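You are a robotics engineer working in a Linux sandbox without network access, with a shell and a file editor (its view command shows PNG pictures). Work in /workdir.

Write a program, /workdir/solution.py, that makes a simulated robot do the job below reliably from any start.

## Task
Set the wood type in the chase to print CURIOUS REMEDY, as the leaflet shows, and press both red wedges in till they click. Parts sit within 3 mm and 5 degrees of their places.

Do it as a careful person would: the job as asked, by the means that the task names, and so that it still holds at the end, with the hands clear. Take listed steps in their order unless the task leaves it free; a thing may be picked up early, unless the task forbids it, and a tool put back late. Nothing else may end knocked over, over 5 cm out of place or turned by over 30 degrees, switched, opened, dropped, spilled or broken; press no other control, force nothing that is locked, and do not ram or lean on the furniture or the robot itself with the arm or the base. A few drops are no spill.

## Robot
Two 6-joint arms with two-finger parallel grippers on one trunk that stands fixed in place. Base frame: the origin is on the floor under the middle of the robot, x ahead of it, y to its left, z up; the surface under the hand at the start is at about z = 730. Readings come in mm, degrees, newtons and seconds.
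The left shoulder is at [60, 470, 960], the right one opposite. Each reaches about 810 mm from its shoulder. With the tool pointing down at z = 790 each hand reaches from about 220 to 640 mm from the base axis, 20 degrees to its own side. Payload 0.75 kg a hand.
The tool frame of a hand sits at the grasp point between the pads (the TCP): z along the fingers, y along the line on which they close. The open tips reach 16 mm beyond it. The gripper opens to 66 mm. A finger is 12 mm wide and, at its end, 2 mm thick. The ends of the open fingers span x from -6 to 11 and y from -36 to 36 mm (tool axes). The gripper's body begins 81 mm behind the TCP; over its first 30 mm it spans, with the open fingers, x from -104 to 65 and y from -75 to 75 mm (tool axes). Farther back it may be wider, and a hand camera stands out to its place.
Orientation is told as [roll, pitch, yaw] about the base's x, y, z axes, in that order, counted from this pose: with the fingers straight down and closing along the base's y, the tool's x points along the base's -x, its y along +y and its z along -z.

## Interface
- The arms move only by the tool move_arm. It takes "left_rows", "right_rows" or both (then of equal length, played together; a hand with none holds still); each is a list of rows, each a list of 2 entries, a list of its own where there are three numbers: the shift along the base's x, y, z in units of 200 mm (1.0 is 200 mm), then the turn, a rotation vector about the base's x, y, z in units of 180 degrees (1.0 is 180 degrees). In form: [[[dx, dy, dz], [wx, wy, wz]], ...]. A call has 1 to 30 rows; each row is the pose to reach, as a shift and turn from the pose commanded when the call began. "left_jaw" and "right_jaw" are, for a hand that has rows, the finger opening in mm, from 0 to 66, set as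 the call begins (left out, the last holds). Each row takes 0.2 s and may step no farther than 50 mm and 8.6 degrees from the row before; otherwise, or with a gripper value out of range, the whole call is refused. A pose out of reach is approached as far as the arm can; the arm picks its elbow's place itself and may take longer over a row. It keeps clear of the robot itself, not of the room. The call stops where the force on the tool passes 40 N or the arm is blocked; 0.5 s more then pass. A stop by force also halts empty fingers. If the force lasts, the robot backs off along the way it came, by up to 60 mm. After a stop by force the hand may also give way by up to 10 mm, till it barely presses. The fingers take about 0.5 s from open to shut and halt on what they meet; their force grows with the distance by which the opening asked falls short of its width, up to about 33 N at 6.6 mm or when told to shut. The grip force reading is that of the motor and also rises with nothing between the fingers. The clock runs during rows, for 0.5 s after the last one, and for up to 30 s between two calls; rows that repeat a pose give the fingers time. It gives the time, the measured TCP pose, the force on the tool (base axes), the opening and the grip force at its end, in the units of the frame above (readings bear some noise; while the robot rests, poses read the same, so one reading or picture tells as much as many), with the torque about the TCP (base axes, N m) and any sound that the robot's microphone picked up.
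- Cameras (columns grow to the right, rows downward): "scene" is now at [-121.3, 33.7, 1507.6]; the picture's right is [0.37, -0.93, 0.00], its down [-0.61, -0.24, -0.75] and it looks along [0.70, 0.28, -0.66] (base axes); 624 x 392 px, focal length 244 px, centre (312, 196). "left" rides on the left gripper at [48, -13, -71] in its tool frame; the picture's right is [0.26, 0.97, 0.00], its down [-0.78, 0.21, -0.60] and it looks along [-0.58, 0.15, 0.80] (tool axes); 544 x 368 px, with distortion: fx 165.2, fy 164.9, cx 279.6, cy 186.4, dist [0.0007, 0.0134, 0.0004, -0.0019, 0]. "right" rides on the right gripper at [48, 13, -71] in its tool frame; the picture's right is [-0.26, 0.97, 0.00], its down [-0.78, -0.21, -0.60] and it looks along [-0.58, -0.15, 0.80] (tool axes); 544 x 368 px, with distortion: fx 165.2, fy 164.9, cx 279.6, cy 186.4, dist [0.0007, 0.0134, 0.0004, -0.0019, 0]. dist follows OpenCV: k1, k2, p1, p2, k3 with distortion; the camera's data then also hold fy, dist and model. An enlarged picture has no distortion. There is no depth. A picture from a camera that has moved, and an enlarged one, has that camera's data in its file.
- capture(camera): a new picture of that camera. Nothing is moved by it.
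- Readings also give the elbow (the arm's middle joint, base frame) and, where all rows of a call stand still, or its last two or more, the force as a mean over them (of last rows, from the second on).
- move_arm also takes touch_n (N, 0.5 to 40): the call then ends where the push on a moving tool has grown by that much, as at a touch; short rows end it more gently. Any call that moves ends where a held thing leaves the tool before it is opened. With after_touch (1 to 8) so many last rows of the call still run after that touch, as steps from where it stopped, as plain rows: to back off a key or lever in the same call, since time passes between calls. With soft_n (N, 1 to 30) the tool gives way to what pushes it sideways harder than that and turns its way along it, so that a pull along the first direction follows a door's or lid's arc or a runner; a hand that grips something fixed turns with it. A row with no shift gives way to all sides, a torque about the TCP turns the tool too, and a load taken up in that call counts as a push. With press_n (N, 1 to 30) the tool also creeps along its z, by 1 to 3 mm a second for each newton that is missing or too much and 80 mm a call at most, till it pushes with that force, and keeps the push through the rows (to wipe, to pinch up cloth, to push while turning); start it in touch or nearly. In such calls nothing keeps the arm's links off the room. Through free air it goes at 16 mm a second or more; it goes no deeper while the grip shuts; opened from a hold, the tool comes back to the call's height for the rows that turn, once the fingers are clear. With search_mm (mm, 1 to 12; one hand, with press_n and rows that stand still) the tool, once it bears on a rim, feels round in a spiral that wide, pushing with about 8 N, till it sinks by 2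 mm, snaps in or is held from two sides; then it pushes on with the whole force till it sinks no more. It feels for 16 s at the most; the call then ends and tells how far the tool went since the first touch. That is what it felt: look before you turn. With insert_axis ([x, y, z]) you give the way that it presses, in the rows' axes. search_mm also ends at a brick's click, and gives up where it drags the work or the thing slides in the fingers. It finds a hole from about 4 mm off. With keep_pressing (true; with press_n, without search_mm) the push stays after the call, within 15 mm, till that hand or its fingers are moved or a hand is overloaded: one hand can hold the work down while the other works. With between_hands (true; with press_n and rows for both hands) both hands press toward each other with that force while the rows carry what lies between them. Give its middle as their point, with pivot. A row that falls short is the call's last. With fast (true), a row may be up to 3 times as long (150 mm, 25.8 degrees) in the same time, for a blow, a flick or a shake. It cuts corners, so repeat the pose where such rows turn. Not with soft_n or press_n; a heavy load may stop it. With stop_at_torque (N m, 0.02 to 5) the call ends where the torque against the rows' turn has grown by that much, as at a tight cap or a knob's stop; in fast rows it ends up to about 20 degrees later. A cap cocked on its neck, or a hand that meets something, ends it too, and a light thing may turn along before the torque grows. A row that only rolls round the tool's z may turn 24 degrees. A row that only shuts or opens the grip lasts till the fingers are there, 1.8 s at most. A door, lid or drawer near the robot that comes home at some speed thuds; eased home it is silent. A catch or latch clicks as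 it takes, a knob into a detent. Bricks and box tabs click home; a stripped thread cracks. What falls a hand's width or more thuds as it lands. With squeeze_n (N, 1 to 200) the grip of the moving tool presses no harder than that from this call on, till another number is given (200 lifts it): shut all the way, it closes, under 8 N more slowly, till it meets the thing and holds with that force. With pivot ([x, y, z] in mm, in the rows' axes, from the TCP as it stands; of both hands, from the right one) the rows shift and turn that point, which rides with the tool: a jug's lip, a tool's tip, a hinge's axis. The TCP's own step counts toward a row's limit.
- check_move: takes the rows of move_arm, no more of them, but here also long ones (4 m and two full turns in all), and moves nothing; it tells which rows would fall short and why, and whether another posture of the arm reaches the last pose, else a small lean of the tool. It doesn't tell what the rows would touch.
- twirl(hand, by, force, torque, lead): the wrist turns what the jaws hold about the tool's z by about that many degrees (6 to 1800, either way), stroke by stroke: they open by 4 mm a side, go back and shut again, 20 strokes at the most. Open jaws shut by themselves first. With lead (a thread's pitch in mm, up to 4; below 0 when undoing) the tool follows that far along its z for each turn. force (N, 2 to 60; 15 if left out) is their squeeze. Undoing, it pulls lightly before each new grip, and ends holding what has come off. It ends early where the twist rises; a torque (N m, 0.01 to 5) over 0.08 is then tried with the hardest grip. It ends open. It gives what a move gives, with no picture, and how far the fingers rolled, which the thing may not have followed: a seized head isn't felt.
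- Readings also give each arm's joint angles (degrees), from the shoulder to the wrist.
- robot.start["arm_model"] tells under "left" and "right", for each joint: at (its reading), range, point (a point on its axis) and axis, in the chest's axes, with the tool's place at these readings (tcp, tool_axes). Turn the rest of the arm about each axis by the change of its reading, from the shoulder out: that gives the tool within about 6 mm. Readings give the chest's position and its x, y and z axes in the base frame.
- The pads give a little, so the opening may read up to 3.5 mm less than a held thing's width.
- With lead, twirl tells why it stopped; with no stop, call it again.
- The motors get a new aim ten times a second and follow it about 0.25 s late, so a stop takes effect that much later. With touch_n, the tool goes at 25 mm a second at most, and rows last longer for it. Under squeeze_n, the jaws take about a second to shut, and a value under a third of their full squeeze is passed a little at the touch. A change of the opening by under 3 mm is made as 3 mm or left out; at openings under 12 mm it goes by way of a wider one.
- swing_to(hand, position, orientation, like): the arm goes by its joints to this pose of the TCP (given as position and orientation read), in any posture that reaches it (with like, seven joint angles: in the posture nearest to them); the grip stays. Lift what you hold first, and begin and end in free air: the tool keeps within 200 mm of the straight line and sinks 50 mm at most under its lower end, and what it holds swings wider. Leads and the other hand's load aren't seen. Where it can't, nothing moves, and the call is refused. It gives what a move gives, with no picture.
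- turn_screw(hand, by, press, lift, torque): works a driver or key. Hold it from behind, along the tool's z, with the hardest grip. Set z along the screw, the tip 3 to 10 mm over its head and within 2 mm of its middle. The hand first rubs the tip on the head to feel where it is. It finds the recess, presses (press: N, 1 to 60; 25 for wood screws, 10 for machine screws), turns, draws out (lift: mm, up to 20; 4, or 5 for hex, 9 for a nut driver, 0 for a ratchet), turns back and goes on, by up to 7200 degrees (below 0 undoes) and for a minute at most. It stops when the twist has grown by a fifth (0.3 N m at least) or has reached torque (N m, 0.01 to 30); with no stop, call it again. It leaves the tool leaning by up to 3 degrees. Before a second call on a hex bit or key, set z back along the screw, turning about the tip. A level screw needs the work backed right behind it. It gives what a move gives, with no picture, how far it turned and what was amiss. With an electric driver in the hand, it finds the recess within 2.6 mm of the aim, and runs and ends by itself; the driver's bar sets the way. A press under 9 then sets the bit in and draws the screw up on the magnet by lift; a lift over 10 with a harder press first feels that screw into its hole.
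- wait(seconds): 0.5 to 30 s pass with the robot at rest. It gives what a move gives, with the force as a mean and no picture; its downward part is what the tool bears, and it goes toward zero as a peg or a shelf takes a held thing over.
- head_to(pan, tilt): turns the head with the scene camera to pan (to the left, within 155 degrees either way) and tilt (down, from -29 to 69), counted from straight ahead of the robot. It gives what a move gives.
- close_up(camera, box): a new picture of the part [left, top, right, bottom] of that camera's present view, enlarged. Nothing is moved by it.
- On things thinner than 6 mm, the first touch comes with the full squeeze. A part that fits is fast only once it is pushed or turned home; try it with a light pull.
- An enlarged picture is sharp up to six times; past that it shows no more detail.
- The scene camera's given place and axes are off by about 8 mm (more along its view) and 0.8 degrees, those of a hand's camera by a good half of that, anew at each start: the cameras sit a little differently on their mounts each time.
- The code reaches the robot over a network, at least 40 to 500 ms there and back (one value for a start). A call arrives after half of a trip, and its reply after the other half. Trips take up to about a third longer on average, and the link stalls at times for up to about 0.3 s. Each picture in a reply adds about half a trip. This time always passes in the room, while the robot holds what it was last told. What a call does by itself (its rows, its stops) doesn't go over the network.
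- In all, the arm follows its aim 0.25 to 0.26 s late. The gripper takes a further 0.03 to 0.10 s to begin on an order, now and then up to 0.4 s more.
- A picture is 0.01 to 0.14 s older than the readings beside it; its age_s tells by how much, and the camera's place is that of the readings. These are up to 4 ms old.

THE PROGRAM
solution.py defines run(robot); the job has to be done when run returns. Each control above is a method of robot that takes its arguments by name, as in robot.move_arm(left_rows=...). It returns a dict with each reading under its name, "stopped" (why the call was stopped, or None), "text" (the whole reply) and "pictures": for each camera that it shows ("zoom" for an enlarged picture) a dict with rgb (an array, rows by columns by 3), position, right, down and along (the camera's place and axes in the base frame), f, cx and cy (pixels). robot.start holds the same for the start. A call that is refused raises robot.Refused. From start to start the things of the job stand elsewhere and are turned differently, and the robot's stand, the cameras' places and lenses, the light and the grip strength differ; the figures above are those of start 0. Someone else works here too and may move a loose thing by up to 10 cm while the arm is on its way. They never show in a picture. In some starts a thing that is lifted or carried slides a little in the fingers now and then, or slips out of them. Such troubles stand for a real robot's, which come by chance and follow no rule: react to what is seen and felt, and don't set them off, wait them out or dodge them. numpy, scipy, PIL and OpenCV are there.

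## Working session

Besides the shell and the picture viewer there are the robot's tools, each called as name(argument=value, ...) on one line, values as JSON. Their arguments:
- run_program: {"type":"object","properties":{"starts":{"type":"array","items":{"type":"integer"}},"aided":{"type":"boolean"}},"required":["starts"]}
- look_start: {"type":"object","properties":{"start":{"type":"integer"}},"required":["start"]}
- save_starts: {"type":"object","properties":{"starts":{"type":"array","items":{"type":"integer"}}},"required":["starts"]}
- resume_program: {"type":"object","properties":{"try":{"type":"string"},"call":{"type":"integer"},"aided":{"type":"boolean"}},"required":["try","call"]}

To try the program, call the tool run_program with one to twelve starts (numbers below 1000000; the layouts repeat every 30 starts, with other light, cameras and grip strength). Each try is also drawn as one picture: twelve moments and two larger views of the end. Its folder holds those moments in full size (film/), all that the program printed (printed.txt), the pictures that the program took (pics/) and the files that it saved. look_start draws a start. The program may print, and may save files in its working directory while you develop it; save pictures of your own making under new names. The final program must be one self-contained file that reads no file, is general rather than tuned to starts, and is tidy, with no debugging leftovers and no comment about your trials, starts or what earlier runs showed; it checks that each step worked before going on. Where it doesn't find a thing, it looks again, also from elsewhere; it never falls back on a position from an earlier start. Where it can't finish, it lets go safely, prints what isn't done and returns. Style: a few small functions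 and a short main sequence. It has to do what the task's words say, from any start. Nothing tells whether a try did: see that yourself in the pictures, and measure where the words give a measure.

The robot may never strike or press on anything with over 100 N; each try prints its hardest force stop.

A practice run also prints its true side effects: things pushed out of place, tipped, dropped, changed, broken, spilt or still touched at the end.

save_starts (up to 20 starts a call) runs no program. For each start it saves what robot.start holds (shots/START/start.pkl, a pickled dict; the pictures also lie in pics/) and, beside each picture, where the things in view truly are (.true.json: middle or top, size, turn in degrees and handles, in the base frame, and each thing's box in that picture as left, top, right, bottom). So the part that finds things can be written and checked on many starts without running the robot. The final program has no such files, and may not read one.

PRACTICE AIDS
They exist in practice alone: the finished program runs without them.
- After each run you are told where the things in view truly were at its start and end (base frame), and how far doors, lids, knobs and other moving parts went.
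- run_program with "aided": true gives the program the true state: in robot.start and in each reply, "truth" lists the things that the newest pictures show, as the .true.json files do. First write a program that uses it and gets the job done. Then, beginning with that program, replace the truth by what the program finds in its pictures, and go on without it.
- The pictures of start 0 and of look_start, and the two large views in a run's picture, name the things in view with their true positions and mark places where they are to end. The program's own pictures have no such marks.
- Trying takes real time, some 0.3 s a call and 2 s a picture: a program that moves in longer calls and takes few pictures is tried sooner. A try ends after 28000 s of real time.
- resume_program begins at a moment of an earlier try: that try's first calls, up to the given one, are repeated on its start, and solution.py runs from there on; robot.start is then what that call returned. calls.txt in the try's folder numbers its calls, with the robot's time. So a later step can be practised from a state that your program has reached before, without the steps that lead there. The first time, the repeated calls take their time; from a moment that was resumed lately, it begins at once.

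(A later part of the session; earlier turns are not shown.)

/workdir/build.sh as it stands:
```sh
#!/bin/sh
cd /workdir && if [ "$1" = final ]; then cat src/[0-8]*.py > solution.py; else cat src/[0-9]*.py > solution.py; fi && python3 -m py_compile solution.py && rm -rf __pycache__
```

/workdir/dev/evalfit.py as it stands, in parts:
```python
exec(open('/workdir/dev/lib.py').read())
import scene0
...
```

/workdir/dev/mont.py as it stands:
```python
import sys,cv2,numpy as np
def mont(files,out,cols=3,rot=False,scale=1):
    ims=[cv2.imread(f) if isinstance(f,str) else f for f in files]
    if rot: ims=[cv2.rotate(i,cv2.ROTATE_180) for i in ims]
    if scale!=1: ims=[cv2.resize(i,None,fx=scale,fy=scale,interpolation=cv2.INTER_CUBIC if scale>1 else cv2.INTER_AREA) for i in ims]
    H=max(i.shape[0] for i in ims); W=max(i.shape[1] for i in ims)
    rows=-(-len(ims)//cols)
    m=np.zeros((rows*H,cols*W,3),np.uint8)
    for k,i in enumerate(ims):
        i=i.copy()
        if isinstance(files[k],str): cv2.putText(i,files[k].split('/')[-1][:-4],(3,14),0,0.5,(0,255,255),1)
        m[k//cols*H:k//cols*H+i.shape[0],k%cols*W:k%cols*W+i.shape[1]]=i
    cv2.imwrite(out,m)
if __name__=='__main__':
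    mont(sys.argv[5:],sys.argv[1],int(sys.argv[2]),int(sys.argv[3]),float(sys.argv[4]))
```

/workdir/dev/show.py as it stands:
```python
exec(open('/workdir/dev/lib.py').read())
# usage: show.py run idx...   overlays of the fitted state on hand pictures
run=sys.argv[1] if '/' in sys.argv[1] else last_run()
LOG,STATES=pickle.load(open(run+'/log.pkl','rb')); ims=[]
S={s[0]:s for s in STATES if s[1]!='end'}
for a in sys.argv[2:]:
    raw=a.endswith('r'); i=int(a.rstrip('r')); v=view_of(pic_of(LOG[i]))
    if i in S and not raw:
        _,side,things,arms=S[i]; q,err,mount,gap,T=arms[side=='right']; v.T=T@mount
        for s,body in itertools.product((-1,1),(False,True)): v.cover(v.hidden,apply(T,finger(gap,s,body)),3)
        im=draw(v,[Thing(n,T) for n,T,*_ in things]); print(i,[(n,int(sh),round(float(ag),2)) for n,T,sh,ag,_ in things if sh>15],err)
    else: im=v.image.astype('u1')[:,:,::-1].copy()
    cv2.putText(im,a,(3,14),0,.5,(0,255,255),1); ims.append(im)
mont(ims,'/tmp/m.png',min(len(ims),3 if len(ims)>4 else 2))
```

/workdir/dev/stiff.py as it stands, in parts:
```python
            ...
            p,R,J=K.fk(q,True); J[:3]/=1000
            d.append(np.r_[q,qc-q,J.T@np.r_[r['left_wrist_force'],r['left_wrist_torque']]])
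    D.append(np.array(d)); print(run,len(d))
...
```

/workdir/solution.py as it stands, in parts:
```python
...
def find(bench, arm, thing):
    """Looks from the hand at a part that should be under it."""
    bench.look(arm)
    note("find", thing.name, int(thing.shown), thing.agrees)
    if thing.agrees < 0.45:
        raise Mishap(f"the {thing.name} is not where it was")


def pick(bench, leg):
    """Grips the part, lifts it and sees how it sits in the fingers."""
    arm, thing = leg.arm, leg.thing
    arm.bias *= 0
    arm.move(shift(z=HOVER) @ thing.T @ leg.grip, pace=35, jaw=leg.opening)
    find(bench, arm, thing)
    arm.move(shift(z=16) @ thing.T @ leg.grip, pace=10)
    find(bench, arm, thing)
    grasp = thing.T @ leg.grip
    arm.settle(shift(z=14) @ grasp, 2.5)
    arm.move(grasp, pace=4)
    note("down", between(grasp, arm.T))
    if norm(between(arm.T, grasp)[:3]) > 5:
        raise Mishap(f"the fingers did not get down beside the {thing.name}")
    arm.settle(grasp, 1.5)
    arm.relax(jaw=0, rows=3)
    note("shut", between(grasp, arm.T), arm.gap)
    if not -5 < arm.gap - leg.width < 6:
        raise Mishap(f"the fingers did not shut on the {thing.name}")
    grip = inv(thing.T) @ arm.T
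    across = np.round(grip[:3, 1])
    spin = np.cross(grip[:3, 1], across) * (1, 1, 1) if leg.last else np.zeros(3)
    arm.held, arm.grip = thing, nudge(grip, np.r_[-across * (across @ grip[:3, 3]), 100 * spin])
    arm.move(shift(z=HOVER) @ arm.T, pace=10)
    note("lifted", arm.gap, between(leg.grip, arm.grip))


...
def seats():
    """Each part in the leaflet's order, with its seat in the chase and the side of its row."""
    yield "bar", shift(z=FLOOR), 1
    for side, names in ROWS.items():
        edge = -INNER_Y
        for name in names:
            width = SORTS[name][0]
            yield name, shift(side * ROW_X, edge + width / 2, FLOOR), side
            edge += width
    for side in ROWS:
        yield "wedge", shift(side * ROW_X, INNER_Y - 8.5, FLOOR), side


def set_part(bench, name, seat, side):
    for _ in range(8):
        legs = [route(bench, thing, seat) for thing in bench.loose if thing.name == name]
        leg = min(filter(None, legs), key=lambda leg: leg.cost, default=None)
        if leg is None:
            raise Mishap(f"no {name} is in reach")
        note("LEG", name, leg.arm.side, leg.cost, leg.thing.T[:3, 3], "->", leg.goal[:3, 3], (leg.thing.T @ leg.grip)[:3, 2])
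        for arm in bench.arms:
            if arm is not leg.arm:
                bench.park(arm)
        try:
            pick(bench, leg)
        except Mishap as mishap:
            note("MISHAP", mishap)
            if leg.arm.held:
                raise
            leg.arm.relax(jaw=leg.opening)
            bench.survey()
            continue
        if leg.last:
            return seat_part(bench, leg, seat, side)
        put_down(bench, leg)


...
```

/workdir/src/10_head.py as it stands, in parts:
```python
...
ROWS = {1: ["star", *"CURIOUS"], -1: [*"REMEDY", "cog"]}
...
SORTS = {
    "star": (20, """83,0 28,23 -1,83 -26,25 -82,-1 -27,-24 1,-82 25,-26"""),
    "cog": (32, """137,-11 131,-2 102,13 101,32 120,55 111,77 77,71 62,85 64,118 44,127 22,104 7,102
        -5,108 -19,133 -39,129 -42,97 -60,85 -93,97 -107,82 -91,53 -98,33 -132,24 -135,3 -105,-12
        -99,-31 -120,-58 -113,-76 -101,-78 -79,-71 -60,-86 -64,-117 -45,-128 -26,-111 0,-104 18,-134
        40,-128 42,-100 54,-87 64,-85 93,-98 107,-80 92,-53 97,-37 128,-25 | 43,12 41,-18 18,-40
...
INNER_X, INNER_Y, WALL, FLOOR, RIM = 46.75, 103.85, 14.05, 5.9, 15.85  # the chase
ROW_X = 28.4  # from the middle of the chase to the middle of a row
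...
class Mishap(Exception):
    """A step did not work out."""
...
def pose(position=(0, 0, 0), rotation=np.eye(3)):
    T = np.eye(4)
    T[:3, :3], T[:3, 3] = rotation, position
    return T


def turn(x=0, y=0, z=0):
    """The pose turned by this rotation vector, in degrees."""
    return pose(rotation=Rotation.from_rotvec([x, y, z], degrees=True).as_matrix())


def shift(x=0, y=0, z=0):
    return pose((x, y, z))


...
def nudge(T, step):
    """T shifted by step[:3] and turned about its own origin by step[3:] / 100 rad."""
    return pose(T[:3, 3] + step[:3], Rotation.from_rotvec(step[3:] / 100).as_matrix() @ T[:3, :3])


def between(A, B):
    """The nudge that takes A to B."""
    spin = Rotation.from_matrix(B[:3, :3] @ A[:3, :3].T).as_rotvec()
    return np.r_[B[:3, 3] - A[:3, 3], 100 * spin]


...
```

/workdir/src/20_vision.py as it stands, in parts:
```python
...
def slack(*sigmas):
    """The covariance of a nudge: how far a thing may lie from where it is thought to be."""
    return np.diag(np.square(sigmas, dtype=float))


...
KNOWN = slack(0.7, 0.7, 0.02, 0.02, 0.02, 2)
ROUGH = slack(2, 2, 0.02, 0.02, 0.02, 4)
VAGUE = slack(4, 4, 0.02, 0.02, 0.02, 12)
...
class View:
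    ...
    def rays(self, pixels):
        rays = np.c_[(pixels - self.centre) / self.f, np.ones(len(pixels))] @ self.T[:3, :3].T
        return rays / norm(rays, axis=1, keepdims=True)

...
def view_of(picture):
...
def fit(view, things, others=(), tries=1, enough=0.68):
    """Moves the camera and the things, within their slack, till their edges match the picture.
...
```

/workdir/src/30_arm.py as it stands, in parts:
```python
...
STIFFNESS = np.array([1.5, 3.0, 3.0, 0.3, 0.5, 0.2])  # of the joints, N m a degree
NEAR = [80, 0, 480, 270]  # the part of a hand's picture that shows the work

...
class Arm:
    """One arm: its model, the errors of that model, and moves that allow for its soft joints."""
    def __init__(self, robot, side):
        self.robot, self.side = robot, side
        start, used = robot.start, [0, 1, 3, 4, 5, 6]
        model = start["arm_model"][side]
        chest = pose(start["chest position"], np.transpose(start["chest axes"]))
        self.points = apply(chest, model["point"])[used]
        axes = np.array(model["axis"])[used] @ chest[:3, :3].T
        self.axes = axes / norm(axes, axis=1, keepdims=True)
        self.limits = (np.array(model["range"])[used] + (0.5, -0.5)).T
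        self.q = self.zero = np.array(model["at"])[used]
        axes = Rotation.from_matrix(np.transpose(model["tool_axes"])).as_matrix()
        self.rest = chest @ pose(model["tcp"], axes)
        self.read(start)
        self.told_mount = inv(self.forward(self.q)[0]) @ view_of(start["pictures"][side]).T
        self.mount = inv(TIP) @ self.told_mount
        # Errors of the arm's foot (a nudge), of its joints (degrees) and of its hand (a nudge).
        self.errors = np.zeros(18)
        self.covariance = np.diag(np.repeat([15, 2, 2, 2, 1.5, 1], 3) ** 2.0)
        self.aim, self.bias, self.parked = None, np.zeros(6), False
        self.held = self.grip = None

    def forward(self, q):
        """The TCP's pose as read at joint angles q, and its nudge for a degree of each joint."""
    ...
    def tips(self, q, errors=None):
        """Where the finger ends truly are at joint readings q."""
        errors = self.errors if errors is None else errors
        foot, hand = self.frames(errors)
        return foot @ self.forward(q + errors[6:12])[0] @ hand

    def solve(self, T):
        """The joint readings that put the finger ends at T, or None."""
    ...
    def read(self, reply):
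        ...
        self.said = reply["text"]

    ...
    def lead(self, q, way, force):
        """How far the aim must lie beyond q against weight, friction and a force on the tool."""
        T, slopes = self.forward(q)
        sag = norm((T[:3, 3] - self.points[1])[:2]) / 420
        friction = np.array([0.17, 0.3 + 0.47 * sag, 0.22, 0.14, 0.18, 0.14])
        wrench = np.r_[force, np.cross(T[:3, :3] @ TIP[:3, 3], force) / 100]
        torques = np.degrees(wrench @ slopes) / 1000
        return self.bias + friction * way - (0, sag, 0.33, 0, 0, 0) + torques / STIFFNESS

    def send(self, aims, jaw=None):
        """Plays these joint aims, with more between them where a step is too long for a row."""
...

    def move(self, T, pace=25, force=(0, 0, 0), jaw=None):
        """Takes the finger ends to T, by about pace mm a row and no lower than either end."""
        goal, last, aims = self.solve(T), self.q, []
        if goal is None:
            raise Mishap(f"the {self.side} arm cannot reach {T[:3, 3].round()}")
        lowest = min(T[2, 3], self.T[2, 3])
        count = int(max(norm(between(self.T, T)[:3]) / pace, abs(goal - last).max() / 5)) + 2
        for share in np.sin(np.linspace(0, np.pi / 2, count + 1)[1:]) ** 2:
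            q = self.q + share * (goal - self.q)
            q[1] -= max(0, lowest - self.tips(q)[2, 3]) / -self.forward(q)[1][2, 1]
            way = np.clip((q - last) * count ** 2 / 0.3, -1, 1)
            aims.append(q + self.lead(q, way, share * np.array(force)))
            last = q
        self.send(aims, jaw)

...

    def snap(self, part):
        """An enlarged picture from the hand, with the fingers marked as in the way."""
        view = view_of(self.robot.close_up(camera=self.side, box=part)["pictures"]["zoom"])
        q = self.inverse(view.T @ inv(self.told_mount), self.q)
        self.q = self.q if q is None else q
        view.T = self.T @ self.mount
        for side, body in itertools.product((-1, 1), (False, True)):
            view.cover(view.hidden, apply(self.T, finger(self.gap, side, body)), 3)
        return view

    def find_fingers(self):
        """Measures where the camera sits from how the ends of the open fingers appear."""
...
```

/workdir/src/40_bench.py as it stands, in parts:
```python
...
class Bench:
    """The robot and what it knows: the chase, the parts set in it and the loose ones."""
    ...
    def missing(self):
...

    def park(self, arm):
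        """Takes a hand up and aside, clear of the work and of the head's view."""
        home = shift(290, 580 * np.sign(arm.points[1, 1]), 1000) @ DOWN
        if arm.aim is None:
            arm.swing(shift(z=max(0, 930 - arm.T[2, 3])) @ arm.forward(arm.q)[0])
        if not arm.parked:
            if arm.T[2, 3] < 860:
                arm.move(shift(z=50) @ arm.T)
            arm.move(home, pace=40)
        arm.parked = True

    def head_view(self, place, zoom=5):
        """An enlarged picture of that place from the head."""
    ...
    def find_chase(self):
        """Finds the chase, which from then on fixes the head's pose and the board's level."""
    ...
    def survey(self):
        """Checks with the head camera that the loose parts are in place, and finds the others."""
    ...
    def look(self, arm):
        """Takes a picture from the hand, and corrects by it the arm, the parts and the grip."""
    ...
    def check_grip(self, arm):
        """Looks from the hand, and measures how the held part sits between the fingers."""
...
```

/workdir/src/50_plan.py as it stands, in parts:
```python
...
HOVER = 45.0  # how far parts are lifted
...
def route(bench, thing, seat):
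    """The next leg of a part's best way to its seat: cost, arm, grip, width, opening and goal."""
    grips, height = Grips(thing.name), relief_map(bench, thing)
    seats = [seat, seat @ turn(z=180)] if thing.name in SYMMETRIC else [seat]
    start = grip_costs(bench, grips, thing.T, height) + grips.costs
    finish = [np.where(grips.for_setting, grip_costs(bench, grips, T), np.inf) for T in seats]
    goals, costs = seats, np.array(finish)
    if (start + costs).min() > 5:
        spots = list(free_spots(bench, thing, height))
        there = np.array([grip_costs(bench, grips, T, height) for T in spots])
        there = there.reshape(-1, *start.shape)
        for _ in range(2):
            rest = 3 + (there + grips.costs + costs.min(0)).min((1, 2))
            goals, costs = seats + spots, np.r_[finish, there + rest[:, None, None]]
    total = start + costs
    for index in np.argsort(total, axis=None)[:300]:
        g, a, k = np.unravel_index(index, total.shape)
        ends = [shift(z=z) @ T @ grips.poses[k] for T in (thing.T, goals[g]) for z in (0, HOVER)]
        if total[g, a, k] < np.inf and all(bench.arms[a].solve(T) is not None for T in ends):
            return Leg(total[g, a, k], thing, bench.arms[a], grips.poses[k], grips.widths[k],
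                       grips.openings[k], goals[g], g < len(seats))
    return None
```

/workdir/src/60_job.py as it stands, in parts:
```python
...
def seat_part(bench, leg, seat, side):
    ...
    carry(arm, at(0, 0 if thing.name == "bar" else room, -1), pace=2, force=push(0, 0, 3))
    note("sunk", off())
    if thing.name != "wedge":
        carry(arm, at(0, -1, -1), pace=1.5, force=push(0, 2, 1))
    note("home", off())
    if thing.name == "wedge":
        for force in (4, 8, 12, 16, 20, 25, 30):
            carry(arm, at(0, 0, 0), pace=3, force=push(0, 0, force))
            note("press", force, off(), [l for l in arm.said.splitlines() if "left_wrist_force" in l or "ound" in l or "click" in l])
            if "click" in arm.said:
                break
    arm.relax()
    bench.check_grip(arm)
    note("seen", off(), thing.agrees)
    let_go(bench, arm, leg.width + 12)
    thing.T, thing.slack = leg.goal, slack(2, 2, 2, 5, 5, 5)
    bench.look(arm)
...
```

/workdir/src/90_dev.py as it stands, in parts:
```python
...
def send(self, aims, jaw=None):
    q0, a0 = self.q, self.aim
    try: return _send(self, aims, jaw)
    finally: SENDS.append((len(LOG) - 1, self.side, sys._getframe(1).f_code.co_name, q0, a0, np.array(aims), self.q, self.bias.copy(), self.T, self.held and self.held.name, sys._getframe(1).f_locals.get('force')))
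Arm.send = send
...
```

```bash
cd /workdir; sed -n 4,32p runs/019_start0/notes.txt; python3 - <<'E'
import pickle
L,S=pickle.load(open('runs/019_start0/log.pkl','rb'))
for i in list(range(22,44))+[56,64,71,97,277]:
    n,k,r=L[i]
    t=[x for x in r.get('truth',[]) if 'bar' in x['name']]
    print(i,n,r.get('time_s'),[(x['centre'],x['yaw'],x['tilt'],x['foot_top_z']) for x in t])
E
python3 dev/show.py runs/019_start0 26 31 38 43
```

```text
  14 LEG bar left 2.16 [631.8 206.7 743.2] -> [502.1 200.7 749.1] [ 0.  -0.4 -0.9]
  17 find bar 193 0.95
  19 find bar 187 0.94
  20 down [ 1.6  0.8 -0.2  0.6 -0.5  0.1]
  23 shut [ 2.8 -1.1  3.  -0.5  0.2 -0.9] 18.80
  24 lifted 18.80 [ 0.  -1.2  3.  -0.5  0.  -0. ]
  26 grip [-0.2 -0.2 -0.7 -0.6 -0.5 -0.4] 0.72
  31 above [  2.4  -2.8  16.1  -0.  -10.6  -0.4]
  32 seen [  2.1  -3.3  16.2  -0.2 -10.5  -0.7] 0.60
  33 rest [ 0.8 -2.6  7.8  0.  -9.9 -0.4]
  34 slid [ -3.2   0.6   7.7   0.5 -11.   -2.4]
  35 sunk [-1.6  0.6  1.9 -0.2  0.2 -1. ]
  36 home [-1.6  0.6  1.9 -0.1  0.2 -0.8]
  38 seen [-1.6  0.   4.3 -3.8 -0.3 -1.6] 0.68
  43 left [-1.  -0.   2.   0.9 -6.1 -1. ] 0.83
  43 LEG star left 0.36 [612.2 377.1 743.2] -> [531.3 107.1 749.1] [-0.  -0.3 -1. ]
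  45 find star 100 0.95
  47 find star 99 0.95
  48 down [-2.6  0.6 -2.9  0.   1.6 -0.6]
  53 shut [-2.  -0.5 -0.3 -0.1 -0.4 -0.4] 34.80
  54 lifted 34.80 [ 0.  -0.7 -0.3 -0.1 -0.  -0. ]
  56 grip [ 0.  -1.4 -0.1  1.6 -0.1 -0.2] 0.93
  59 above [ 2.2  3.  15.9 -0.2 -5.2 -0.1]
  60 seen [ 2.4  2.6 14.7 -1.  -5.2 -0.2] 0.73
  61 rest [ 3.2  3.4 10.3 -0.5 -5.2  0.1]
  62 slid [-7.2  0.8  6.1 -0.  -3.8 -0.2]
  63 sunk [-4.3  0.5  0.7  0.   0.4 -1. ]
  64 home [-2.4 -0.7  0.7 -0.4  0.7 -0. ]
  66 seen [-3.5 -0.4  1.  -0.6  1.  -0. ] 0.73
22 move_arm 45.1 [([625.0, 195.0, 747.0], -89.0, 0, [741.0, 753.0])]
23 move_arm 46.3 [([627.0, 194.0, 752.0], -89.0, 0, [745.0, 758.0])]
24 move_arm 48.2 [([626.0, 195.0, 795.0], -90.0, 0, [789.0, 801.0])]
25 move_arm 51.8 [([497.0, 187.0, 796.0], -90.0, 6, [789.0, 803.0])]
26 close_up None [([497.0, 187.0, 796.0], -90.0, 6, [789.0, 804.0])]
27 move_arm 53.8 [([497.0, 183.0, 780.0], -90.0, 7, [773.0, 788.0])]
28 move_arm 54.6 [([496.0, 185.0, 780.0], -90.0, 7, [773.0, 787.0])]
29 move_arm 56.0 [([498.0, 187.0, 768.0], -90.0, 7, [761.0, 775.0])]
30 move_arm 57.0 [([497.0, 188.0, 769.0], -90.0, 7, [761.0, 777.0])]
31 move_arm 57.8 [([496.0, 187.0, 770.0], -90.0, 7, [762.0, 777.0])]
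32 close_up None [([496.0, 187.0, 770.0], -90.0, 7, [762.0, 777.0])]
33 move_arm 60.6 [([495.0, 188.0, 762.0], -90.0, 7, [753.0, 771.0])]
34 move_arm 62.0 [([490.0, 191.0, 762.0], -92.0, 7, [753.0, 771.0])]
35 move_arm 64.1 [([492.0, 191.0, 758.0], -91.0, 3, [747.0, 769.0])]
36 move_arm 65.5 [([493.0, 191.0, 758.0], -91.0, 3, [747.0, 769.0])]
37 move_arm 66.4 [([493.0, 191.0, 758.0], -91.0, 3, [747.0, 769.0])]
38 close_up None [([493.0, 191.0, 758.0], -91.0, 3, [747.0, 769.0])]
39 move_arm 68.3 [([493.0, 191.0, 758.0], -91.0, 3, [747.0, 769.0])]
40 move_arm 69.4 [([493.0, 191.0, 758.0], -91.0, 3, [747.0, 769.0])]
41 move_arm 70.8 [([493.0, 191.0, 758.0], -91.0, 3, [747.0, 769.0])]
42 move_arm 72.3 [([493.0, 191.0, 758.0], -91.0, 3, [747.0, 769.0])]
43 close_up None [([493.0, 191.0, 758.0], -91.0, 3, [747.0, 769.0])]
56 close_up None [([493.0, 191.0, 758.0], -91.0, 3, [747.0, 769.0])]
64 move_arm 101.5 [([490.0, 189.0, 758.0], -93.0, 3, [747.0, 769.0])]
71 close_up None [([487.0, 189.0, 758.0], -94.0, 3, [747.0, 769.0])]
97 close_up None [([485.0, 189.0, 758.0], -96.0, 3, [747.0, 769.0])]
277 close_up None [([473.0, 190.0, 759.0], -102.0, 3, [747.0, 771.0])]
26 [('chase', 466, 0.84), ('bar', 187, 0.94), ('E', 22, 0.45)] [-6.68 13.37  2.21 -0.66 -0.29  0.43 -0.82  0.99 -1.36  2.8  -2.18  1.48  0.17 -0.25  0.01 -0.05 -0.38 -0.2 ]Traceback (most recent call last):
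  File "/workdir/dev/show.py", line 7, in <module>
    raw=a.endswith('r'); i=int(a.rstrip('r')); v=view_of(pic_of(LOG[i]))
                                                         ~~~~~~^^^^^^^^
  File "<string>", line 15, in pic_of
IndexError: list index out of range
```

View /tmp/m.png

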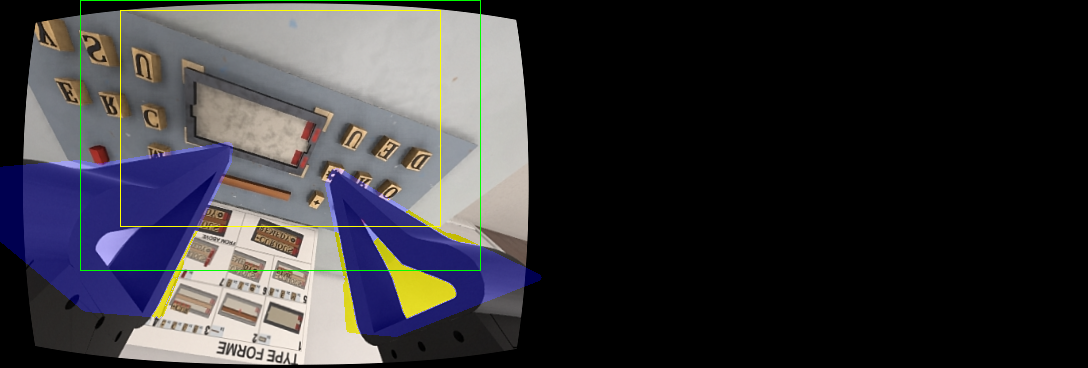

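```bash
cd /workdir; cat > dev/stiff2.py <<'E'
exec(open('/workdir/dev/lib.py').read())
run='runs/019_start0'
L,S=pickle.load(open(run+'/log.pkl','rb')); SE=pickle.load(open(run+'/sends.pkl','rb'))
class R: start=L[0][2]
arm=Arm(R,'left'); X=[];Y=[];K=[]
for i,side,fn,q0,a0,aims,q,bias,T,held,force in SE:
    if side!='left': continue
    r=L[i][2]; Tq,J=arm.forward(q); w=np.r_[r['left_wrist_force'],np.array(r['left_wrist_torque'])*10]
    tau=np.degrees(w@J)/1000
    sag=norm((Tq[:3,3]-arm.points[1])[:2])/420
    X.append(aims[-1]-q+np.array([0,sag,.33,0,0,0])); Y.append(-tau); K.append(fn)
X,Y=np.array(X),np.array(Y)
for j in range(6):
    A=np.c_[X[:,j],np.ones(len(X))]; c=np.linalg.lstsq(A,Y[:,j],rcond=None)[0]; big=abs(X[:,j])>np.percentile(abs(X[:,j]),93)
    print(j,c,'resid',np.std(Y[:,j]-A@c).round(3),'sdX',X[:,j].std().round(2),'corr',np.corrcoef(X[:,j],Y[:,j])[0,1].round(2),'big',np.median(Y[big,j]/X[big,j]).round(2),np.abs(X[:,j]).max().round(2))
im=np.full((660,990,3),255,'u1')
for j in range(6):
    ox,oy=165+330*(j%3),165+330*(j//3); sx,sy=150/abs(X[:,j]).max(),150/abs(Y[:,j]).max()
    cv2.line(im,(ox-150,oy),(ox+150,oy),(200,200,200)); cv2.line(im,(ox,oy-150),(ox,oy+150),(200,200,200))
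    for x,y in zip(X[:,j],Y[:,j]): cv2.circle(im,(int(ox+sx*x),int(oy-sy*y)),1,(200,0,0),-1)
    cv2.putText(im,'%.2f deg %.2f Nm'%(150/sx,150/sy),(ox-150,oy-140),0,.45,(0,0,0))
cv2.imwrite('/tmp/m.png',im)
E
python3 dev/stiff2.py
```

```text
0 [1.07 0.02] resid 0.555 sdX 0.36 corr 0.57 big 1.07 3.84
1 [2.02 0.14] resid 1.796 sdX 1.05 corr 0.76 big 3.33 2.96
2 [1.21 0.15] resid 2.12 sdX 0.53 corr 0.29 big 0.42 2.39
3 [ 0.44 -0.03] resid 0.204 sdX 0.27 corr 0.5 big 0.48 1.53
4 [1.72 0.35] resid 1.695 sdX 0.42 corr 0.39 big 1.62 1.73
5 [0.01 0.  ] resid 0.041 sdX 0.25 corr 0.04 big -0.01 0.94
```

View /tmp/m.png

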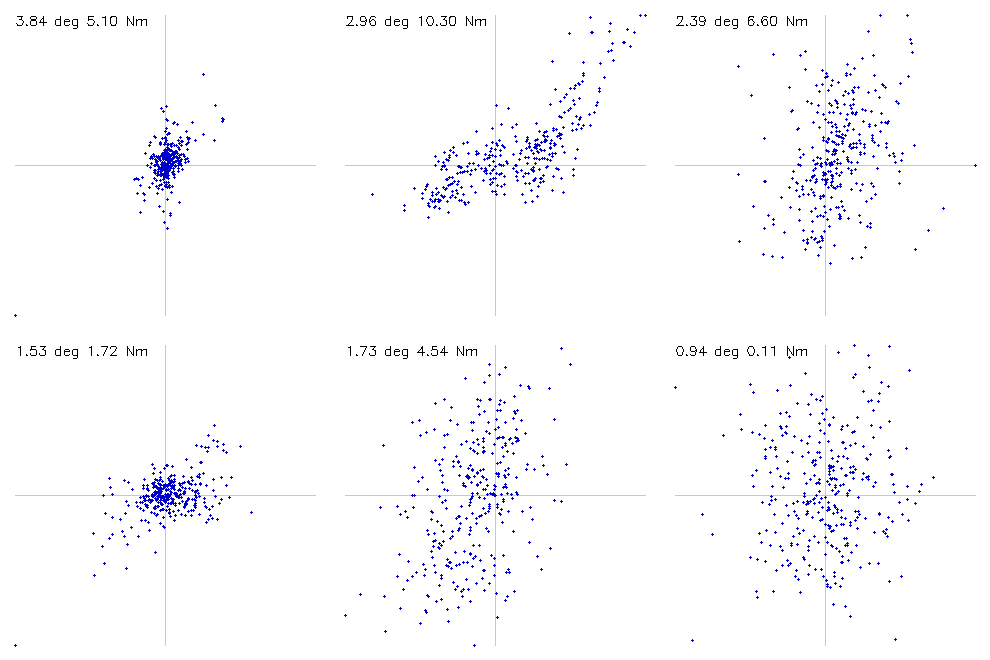

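```bash
cd /workdir; cat > dev/track.py <<'E'
exec(open('/workdir/dev/lib.py').read())
run=sys.argv[1]
L,S=pickle.load(open(run+'/log.pkl','rb')); SE=pickle.load(open(run+'/sends.pkl','rb'))
class R: start=L[0][2]
arms={s:Arm(R,s) for s in('left','right')}; D=[]
for i,side,fn,q0,a0,aims,q,bias,T,held,force in SE:
    if fn=='relax' or (force is not None and np.any(force)) or (held and T[2,3]<779 and i>300): continue
    arm=arms[side]; Tq,J=arm.forward(q); reach=norm((Tq[:3,3]-arm.points[1])[:2])
    D.append(np.r_[aims[-1]-q,q-q0,reach,fn=='settle',side=='right',len(aims),q])
D=np.array(D); im=np.full((660,1200,3),255,'u1')
for j in range(6):
    ox,oy=200+400*(j%3),165+330*(j//3); y=D[:,j]+(D[:,12]/420 if j==1 else .33 if j==2 else 0); x=np.arcsinh(D[:,6+j]*5)
    for g in np.arange(-1.5,1.6,.5): cv2.line(im,(ox-190,int(oy-100*g)),(ox+190,int(oy-100*g)),(220,220,220) if g else (120,120,120))
    for g in (-10,-1,0,1,10): cv2.line(im,(int(ox+28*np.arcsinh(5*g)),oy-150),(int(ox+28*np.arcsinh(5*g)),oy+150),(220,220,220))
    for a,b,d in zip(x,y,D): cv2.circle(im,(int(ox+28*a),int(oy-100*b)),2,(0,0,255) if d[13] else (0,160,0) if d[14] else (200,0,0),-1)
cv2.imwrite('/tmp/m.png',im)
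E
python3 dev/track.py runs/019_start0
```

```text
(no output)
```

View /tmp/m.png

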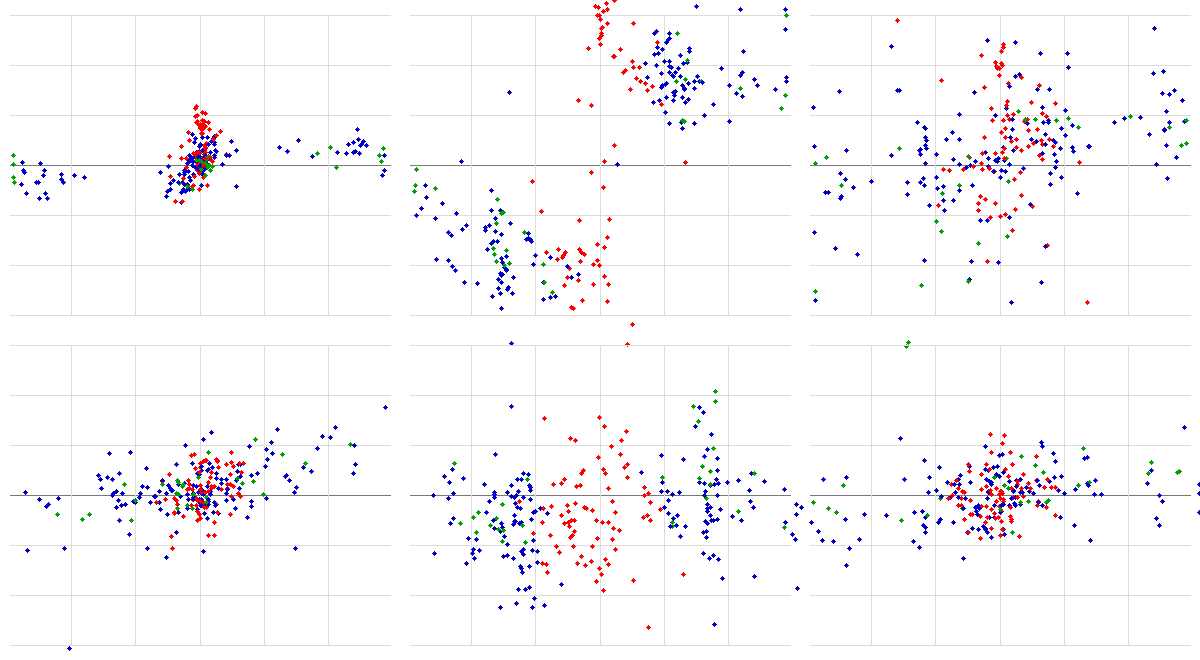

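```bash
cd /workdir; python3 - <<'E'
import cv2
a=cv2.imread('shots/0/pics/000_scene.png'); b=cv2.imread('runs/019_start0/film/11_1034s.png') if __import__('os').path.exists('runs/019_start0/film/11_1034s.png') else None
print(a.shape, None if b is None else b.shape)
import numpy as np
im=cv2.resize(a[90:290,220:460],None,fx=3,fy=3,interpolation=cv2.INTER_CUBIC)
c=cv2.resize(b,(int(b.shape[1]*600/b.shape[0]),600))
cv2.imwrite('/tmp/m.png',np.hstack([im,c]))
E
```

```text
(392, 624, 3) (400, 640, 3)
```

View /tmp/m.png

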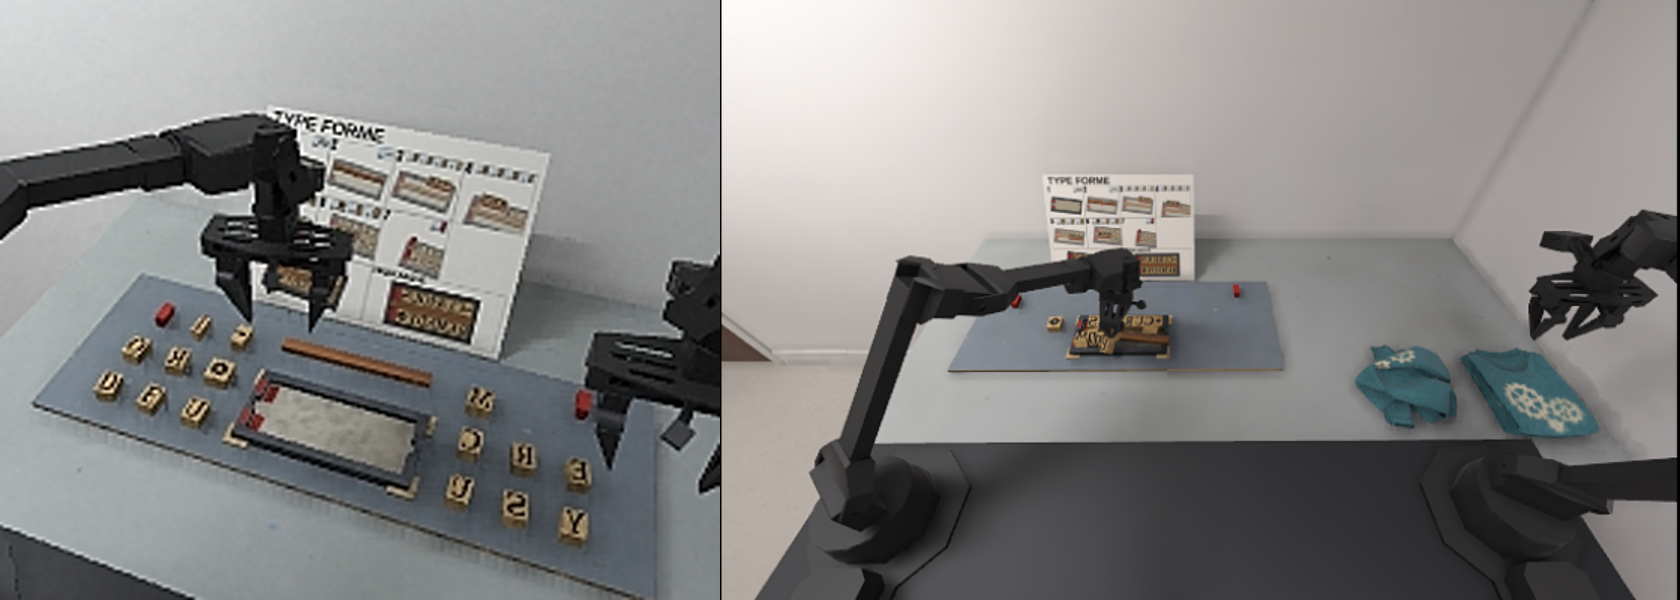

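```bash
cd /workdir; python3 - <<'E'
exec(open('/workdir/dev/lib.py').read())
st=pickle.load(open('shots/0/start.pkl','rb')); v=view_of(st['pictures']['scene'])
r=v.rays(np.array([[386.7,208.3],[403,141.7],[309.3,125.7],[220+142/3,90+275/3]])); e=v.T[:3,3]
print('foot',e+r[0]*(730-e[2])/r[0,2],'board corner',e+r[3]*(741-e[2])/r[3,2])
for z in (940,970,1000,1020):
    a,b=[e+x*(z-e[2])/x[2] for x in r[1:3]]; print(z,a,b,norm(a-b))
E
```

```text
foot [747.77   6.58 730.  ] board corner [710.31 602.44 741.  ]
940 [997.97   9.83 940.  ] [994.16 484.48 940.  ] 474.6695693857773
970 [938.81  11.09 970.  ] [935.2  460.66 970.  ] 449.58132576073615
1000 [ 879.65   12.35 1000.  ] [ 876.25  436.83 1000.  ] 424.4930821356951
1020 [ 840.22   13.19 1020.  ] [ 836.94  420.95 1020.  ] 407.7675863856677
```

```bash
cd /workdir; python3 - <<'E'
s=open('src/30_arm.py').read()
s=s.replace('''NEAR = [80''','''Stop = namedtuple("Stop", "T pace force", defaults=(25, (0, 0, 0)))  # pace is in mm a row
NEAR = [80''')
s=s.replace("self.aim, self.bias, self.parked = None, np.zeros(6), False","self.aim, self.parked = None, False").replace("return self.bias + friction * way","return friction * way")
a=s.index("    def move(self"); b=s.index("    def snap(")
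s=s[:a]+'''    def move(self, *stops, jaw=None, pause=0):
        """Sets the jaws, waits some rows, and takes the finger ends through the stops."""
        aims, start, pushing = [self.aim] * pause, self.q, np.zeros(3)
        for T, pace, force in stops:
            goal, here, last = self.solve(T), self.tips(start), start
            if goal is None:
                raise Mishap(f"the {self.side} arm cannot reach {T[:3, 3].round()}")
            count = int(max(norm(between(here, T)[:3]) / pace, abs(goal - start).max() / 5)) + 2
            for share in np.sin(np.linspace(0, np.pi / 2, count + 1)[1:]) ** 2:
                q = start + share * (goal - start)
                dip = max(0, min(T[2, 3], here[2, 3]) - self.tips(q)[2, 3])
                q[1] += dip / self.forward(q)[1][2, 1]
                way = np.clip((q - last) * count ** 2 / 0.3, -1, 1)
                aims.append(q + self.lead(q, way, pushing + share * (force - pushing)))
                last = q
            start, pushing = goal, np.array(force)
        self.send(aims, jaw)

    def settle(self, T, within):
        """Corrects the pose in free air till it is within so many mm of T along x, y and z."""
        goal, bias = self.solve(T), 0
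        for attempt in range(4):
            if (abs(between(self.T, T)[:3]) < np.multiply(within, 1 + 0.2 * attempt)).all():
                break
            bias = np.clip(bias + 0.3 * (goal - self.q), -0.5, 0.5)
            way = np.clip((goal - self.q) / 0.12, -1, 1)
            self.send([goal + bias + self.lead(goal, way, (0, 0, 0))])

'''+s[b:]
open('src/30_arm.py','w').write(s)

s=open('src/40_bench.py').read()
s=s.replace('''            if arm.T[2, 3] < 860:
                arm.move(shift(z=50) @ arm.T)
            arm.move(home, pace=40)
''','''            rise = [Stop(shift(z=800 - arm.T[2, 3]) @ arm.T)] if arm.T[2, 3] < 790 else []
            arm.move(*rise, Stop(home, 40))
''')
open('src/40_bench.py','w').write(s)

s=open('src/50_plan.py').read()
s=s.replace('''    total = start + costs
''','''    spins = np.array([abs(between(thing.T, goal)[5]) for goal in goals])
    total = start + costs + (spins * (thing.shape.size[1] / 1500) ** 2)[:, None, None]
''')
open('src/50_plan.py','w').write(s)
E
cat > src/60_job.py <<'E'
# ---------------------------------------------------------------- handling the parts

def note(*words):
    pass


def pick(bench, leg):
    """Looks at the part from above, grips it and lifts it."""
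    arm, thing = leg.arm, leg.thing
    for _ in range(3):
        arm.move(Stop(shift(z=HOVER) @ thing.T @ leg.grip, 35), jaw=leg.opening)
        bench.look(arm)
        note("find", thing.name, int(thing.shown), thing.agrees)
        if thing.agrees < 0.45:
            raise Mishap(f"the {thing.name} is not where it was")
        grasp = thing.T @ leg.grip
        if norm(between(arm.T, shift(z=HOVER) @ grasp)[:3]) < 7:
            break
    arm.move(Stop(shift(z=14) @ grasp, 12), Stop(grasp, 4))
    note("down", between(grasp, arm.T))
    if between(grasp, arm.T)[2] > 5:
        raise Mishap(f"the fingers did not get down beside the {thing.name}")
    arm.settle(grasp, (3, 3, 1.5))
    grip = inv(thing.T) @ arm.T
    across = np.round(grip[:3, 1])
    spin = 100 * np.cross(grip[:3, 1], across) * leg.last
    arm.held, arm.grip = thing, nudge(grip, np.r_[-across * (across @ grip[:3, 3]), spin])
    arm.move(Stop(shift(z=HOVER) @ arm.T, 10), jaw=0, pause=4)
    note("lifted", arm.gap, between(leg.grip, arm.grip))
    if not -5 < arm.gap - leg.width < 6:
        raise Mishap(f"the fingers do not hold the {thing.name}")


def carry(arm, *stops):
    """Takes the held part through the stops."""
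    arm.move(*[stop._replace(T=stop.T @ arm.grip) for stop in stops])


def let_go(arm):
    arm.held.T, arm.held = arm.T @ inv(arm.grip), None
    arm.move(Stop(shift(z=10) @ arm.T, 4), Stop(shift(z=HOVER) @ arm.T, 14),
             jaw=arm.gap + 13, pause=3)


def put_down(bench, leg):
    """Puts the held part on the board, for the other hand or for another grip."""
    arm, thing = leg.arm, leg.thing
    carry(arm, Stop(shift(z=HOVER) @ leg.goal))
    bench.look(arm)
    carry(arm, Stop(shift(z=10) @ leg.goal, 12), Stop(shift(z=-1) @ leg.goal, 3, (0, 0, -1.5)))
    note("put", between(leg.goal, arm.T @ inv(arm.grip)))
    let_go(arm)
    thing.T, thing.slack = pose((*thing.T[:2, 3], bench.level), leg.goal[:3, :3]), VAGUE
    bench.look(arm)
    note("stands", between(leg.goal, thing.T), thing.agrees)
    thing.slack = ROUGH


def way_in(leg, seat, side):
    """Stops that rest a part on the rim, one edge low, and slide it till it drops into its seat."""
    flip = inv(seat) @ leg.goal

    def stop(x, y, z, pace, force=(0, 0, 0), tilt=0, yaw=0):
        T = seat @ shift(side * x, y, z) @ turn(y=-side * tilt) @ turn(z=yaw) @ flip
        return Stop(T, pace, seat[:3, :3] @ np.multiply(force, (side, 1, 1)))

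    if leg.thing.name == "bar":
        end = np.sign(leg.grip[1, 3] * flip[1, 1])
        return [stop(4.5, -3.2 * end, 39, 25, tilt=8), stop(4.5, -3.2 * end, 18, 6, tilt=8),
                stop(4.5, -3.2 * end, 8, 3, (0, 0, -3), 8),
                stop(4.5, end, 7.5, 1.5, (0, 3 * end, -3), 8),
                stop(-1, 0, 7, 1.2, (-3, 1.5 * end, -3), 8), stop(0, 0, -1, 2, (0, 0, -4))]
    room = 1.5 if leg.thing.name == "wedge" else 6
    return [stop(5, room, 39, 25, tilt=3), stop(5, room, 28, 8, tilt=3),
            stop(5, room, 8, 4, (0, 0, -1), 3), stop(-1.5, room, 6, 1.5, (-2, 0, -2), 3),
            stop(0, room, -1, 2.5, (0, 0, -3)), stop(0, -1, -1, 2, (0, -2, -1))]


def seat_part(bench, leg, seat, side):
    """Sets the held part in the chase and lets go once it is down."""
    arm, thing = leg.arm, leg.thing
    hover, near, *inward = way_in(leg, seat, side)

    def off():
        return between(leg.goal, arm.T @ inv(arm.grip))

    for _ in range(4):
        carry(arm, hover)
        bench.check_grip(arm)
        note("grip", between(leg.grip, arm.grip), thing.agrees)
        carry(arm, near)
        if thing.name in ("bar", "wedge"):
            arm.settle(near.T @ arm.grip, (2, 1, 3))
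        note("near", off())
        carry(arm, *inward[:-1])
        note("sunk", off())
        carry(arm, inward[-1])
        note("home", off())
        if thing.name == "wedge":
            for force in (4, 8, 12, 16, 20, 25, 30):
                carry(arm, Stop(leg.goal, 3, (0, 0, -force)))
                note("press", force, off(), [l for l in arm.said.splitlines() if "left_wrist_force" in l or "ound" in l or "click" in l])
                if "click" in arm.said:
                    break
        if off()[2] < 3:
            break
        arm.move(Stop(shift(z=25) @ arm.T, 6))
    else:
        raise Mishap(f"the {thing.name} does not go down into the chase")
    let_go(arm)
    thing.T, thing.slack = leg.goal, slack(1.5, 1.5, 1.5, 3, 3, 3)
    bench.look(arm)
    note("left", between(leg.goal, thing.T), thing.agrees)
    if thing.name == "bar":
        bench.park(arm)
        view = bench.head_view(seat[:3, 3])
        thing.T, thing.slack = leg.goal, slack(2, 2, 3, 4, 5, 4)
        fit(view, [thing], [bench.chase], tries=8, enough=0.85)
        note("head", between(leg.goal, thing.T), thing.agrees)
    thing.T, thing.slack = leg.goal, KNOWN
    bench.loose.remove(thing)
    bench.set.append(thing)


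def seats():
    """Each part in the leaflet's order, with its seat in the chase and the side of its row."""
    yield "bar", shift(z=FLOOR), 1
    for side, names in ROWS.items():
        edge = -INNER_Y
        for name in names:
            width = SORTS[name][0]
            yield name, shift(side * ROW_X, edge + width / 2, FLOOR), side
            edge += width
    for side in ROWS:
        yield "wedge", shift(side * ROW_X, INNER_Y - 8.5, FLOOR), side


def set_part(bench, name, seat, side):
    for _ in range(8):
        legs = [route(bench, thing, seat) for thing in bench.loose if thing.name == name]
        leg = min(filter(None, legs), key=lambda leg: leg.cost, default=None)
        if leg is None:
            raise Mishap(f"no {name} is in reach")
        note("LEG", name, leg.arm.side, leg.cost, leg.thing.T[:3, 3], "->", leg.goal[:3, 3], (leg.thing.T @ leg.grip)[:3, 2])
        for arm in bench.arms:
            if arm is not leg.arm:
                bench.park(arm)
        try:
            pick(bench, leg)
        except Mishap as mishap:
            note("MISHAP", mishap)
            if leg.arm.held:
                raise
            bench.survey()
            continue
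        if leg.last:
            return seat_part(bench, leg, seat, side)
        put_down(bench, leg)


def run(robot):
    bench = Bench(robot)
    for arm in bench.arms:
        bench.park(arm)
        note("fingers", arm.find_fingers())
    bench.find_chase()
    bench.survey()
    note("missing", bench.missing())
    todo = list(seats())
    for name, seat, side in todo[:2] + todo[-2:-1]:
        set_part(bench, name, bench.chase.T @ seat, side)


E
sed -i 's/, self.bias.copy(), self.T/, 0, self.T/' src/90_dev.py; ./build.sh
```

```text
(no output)
```

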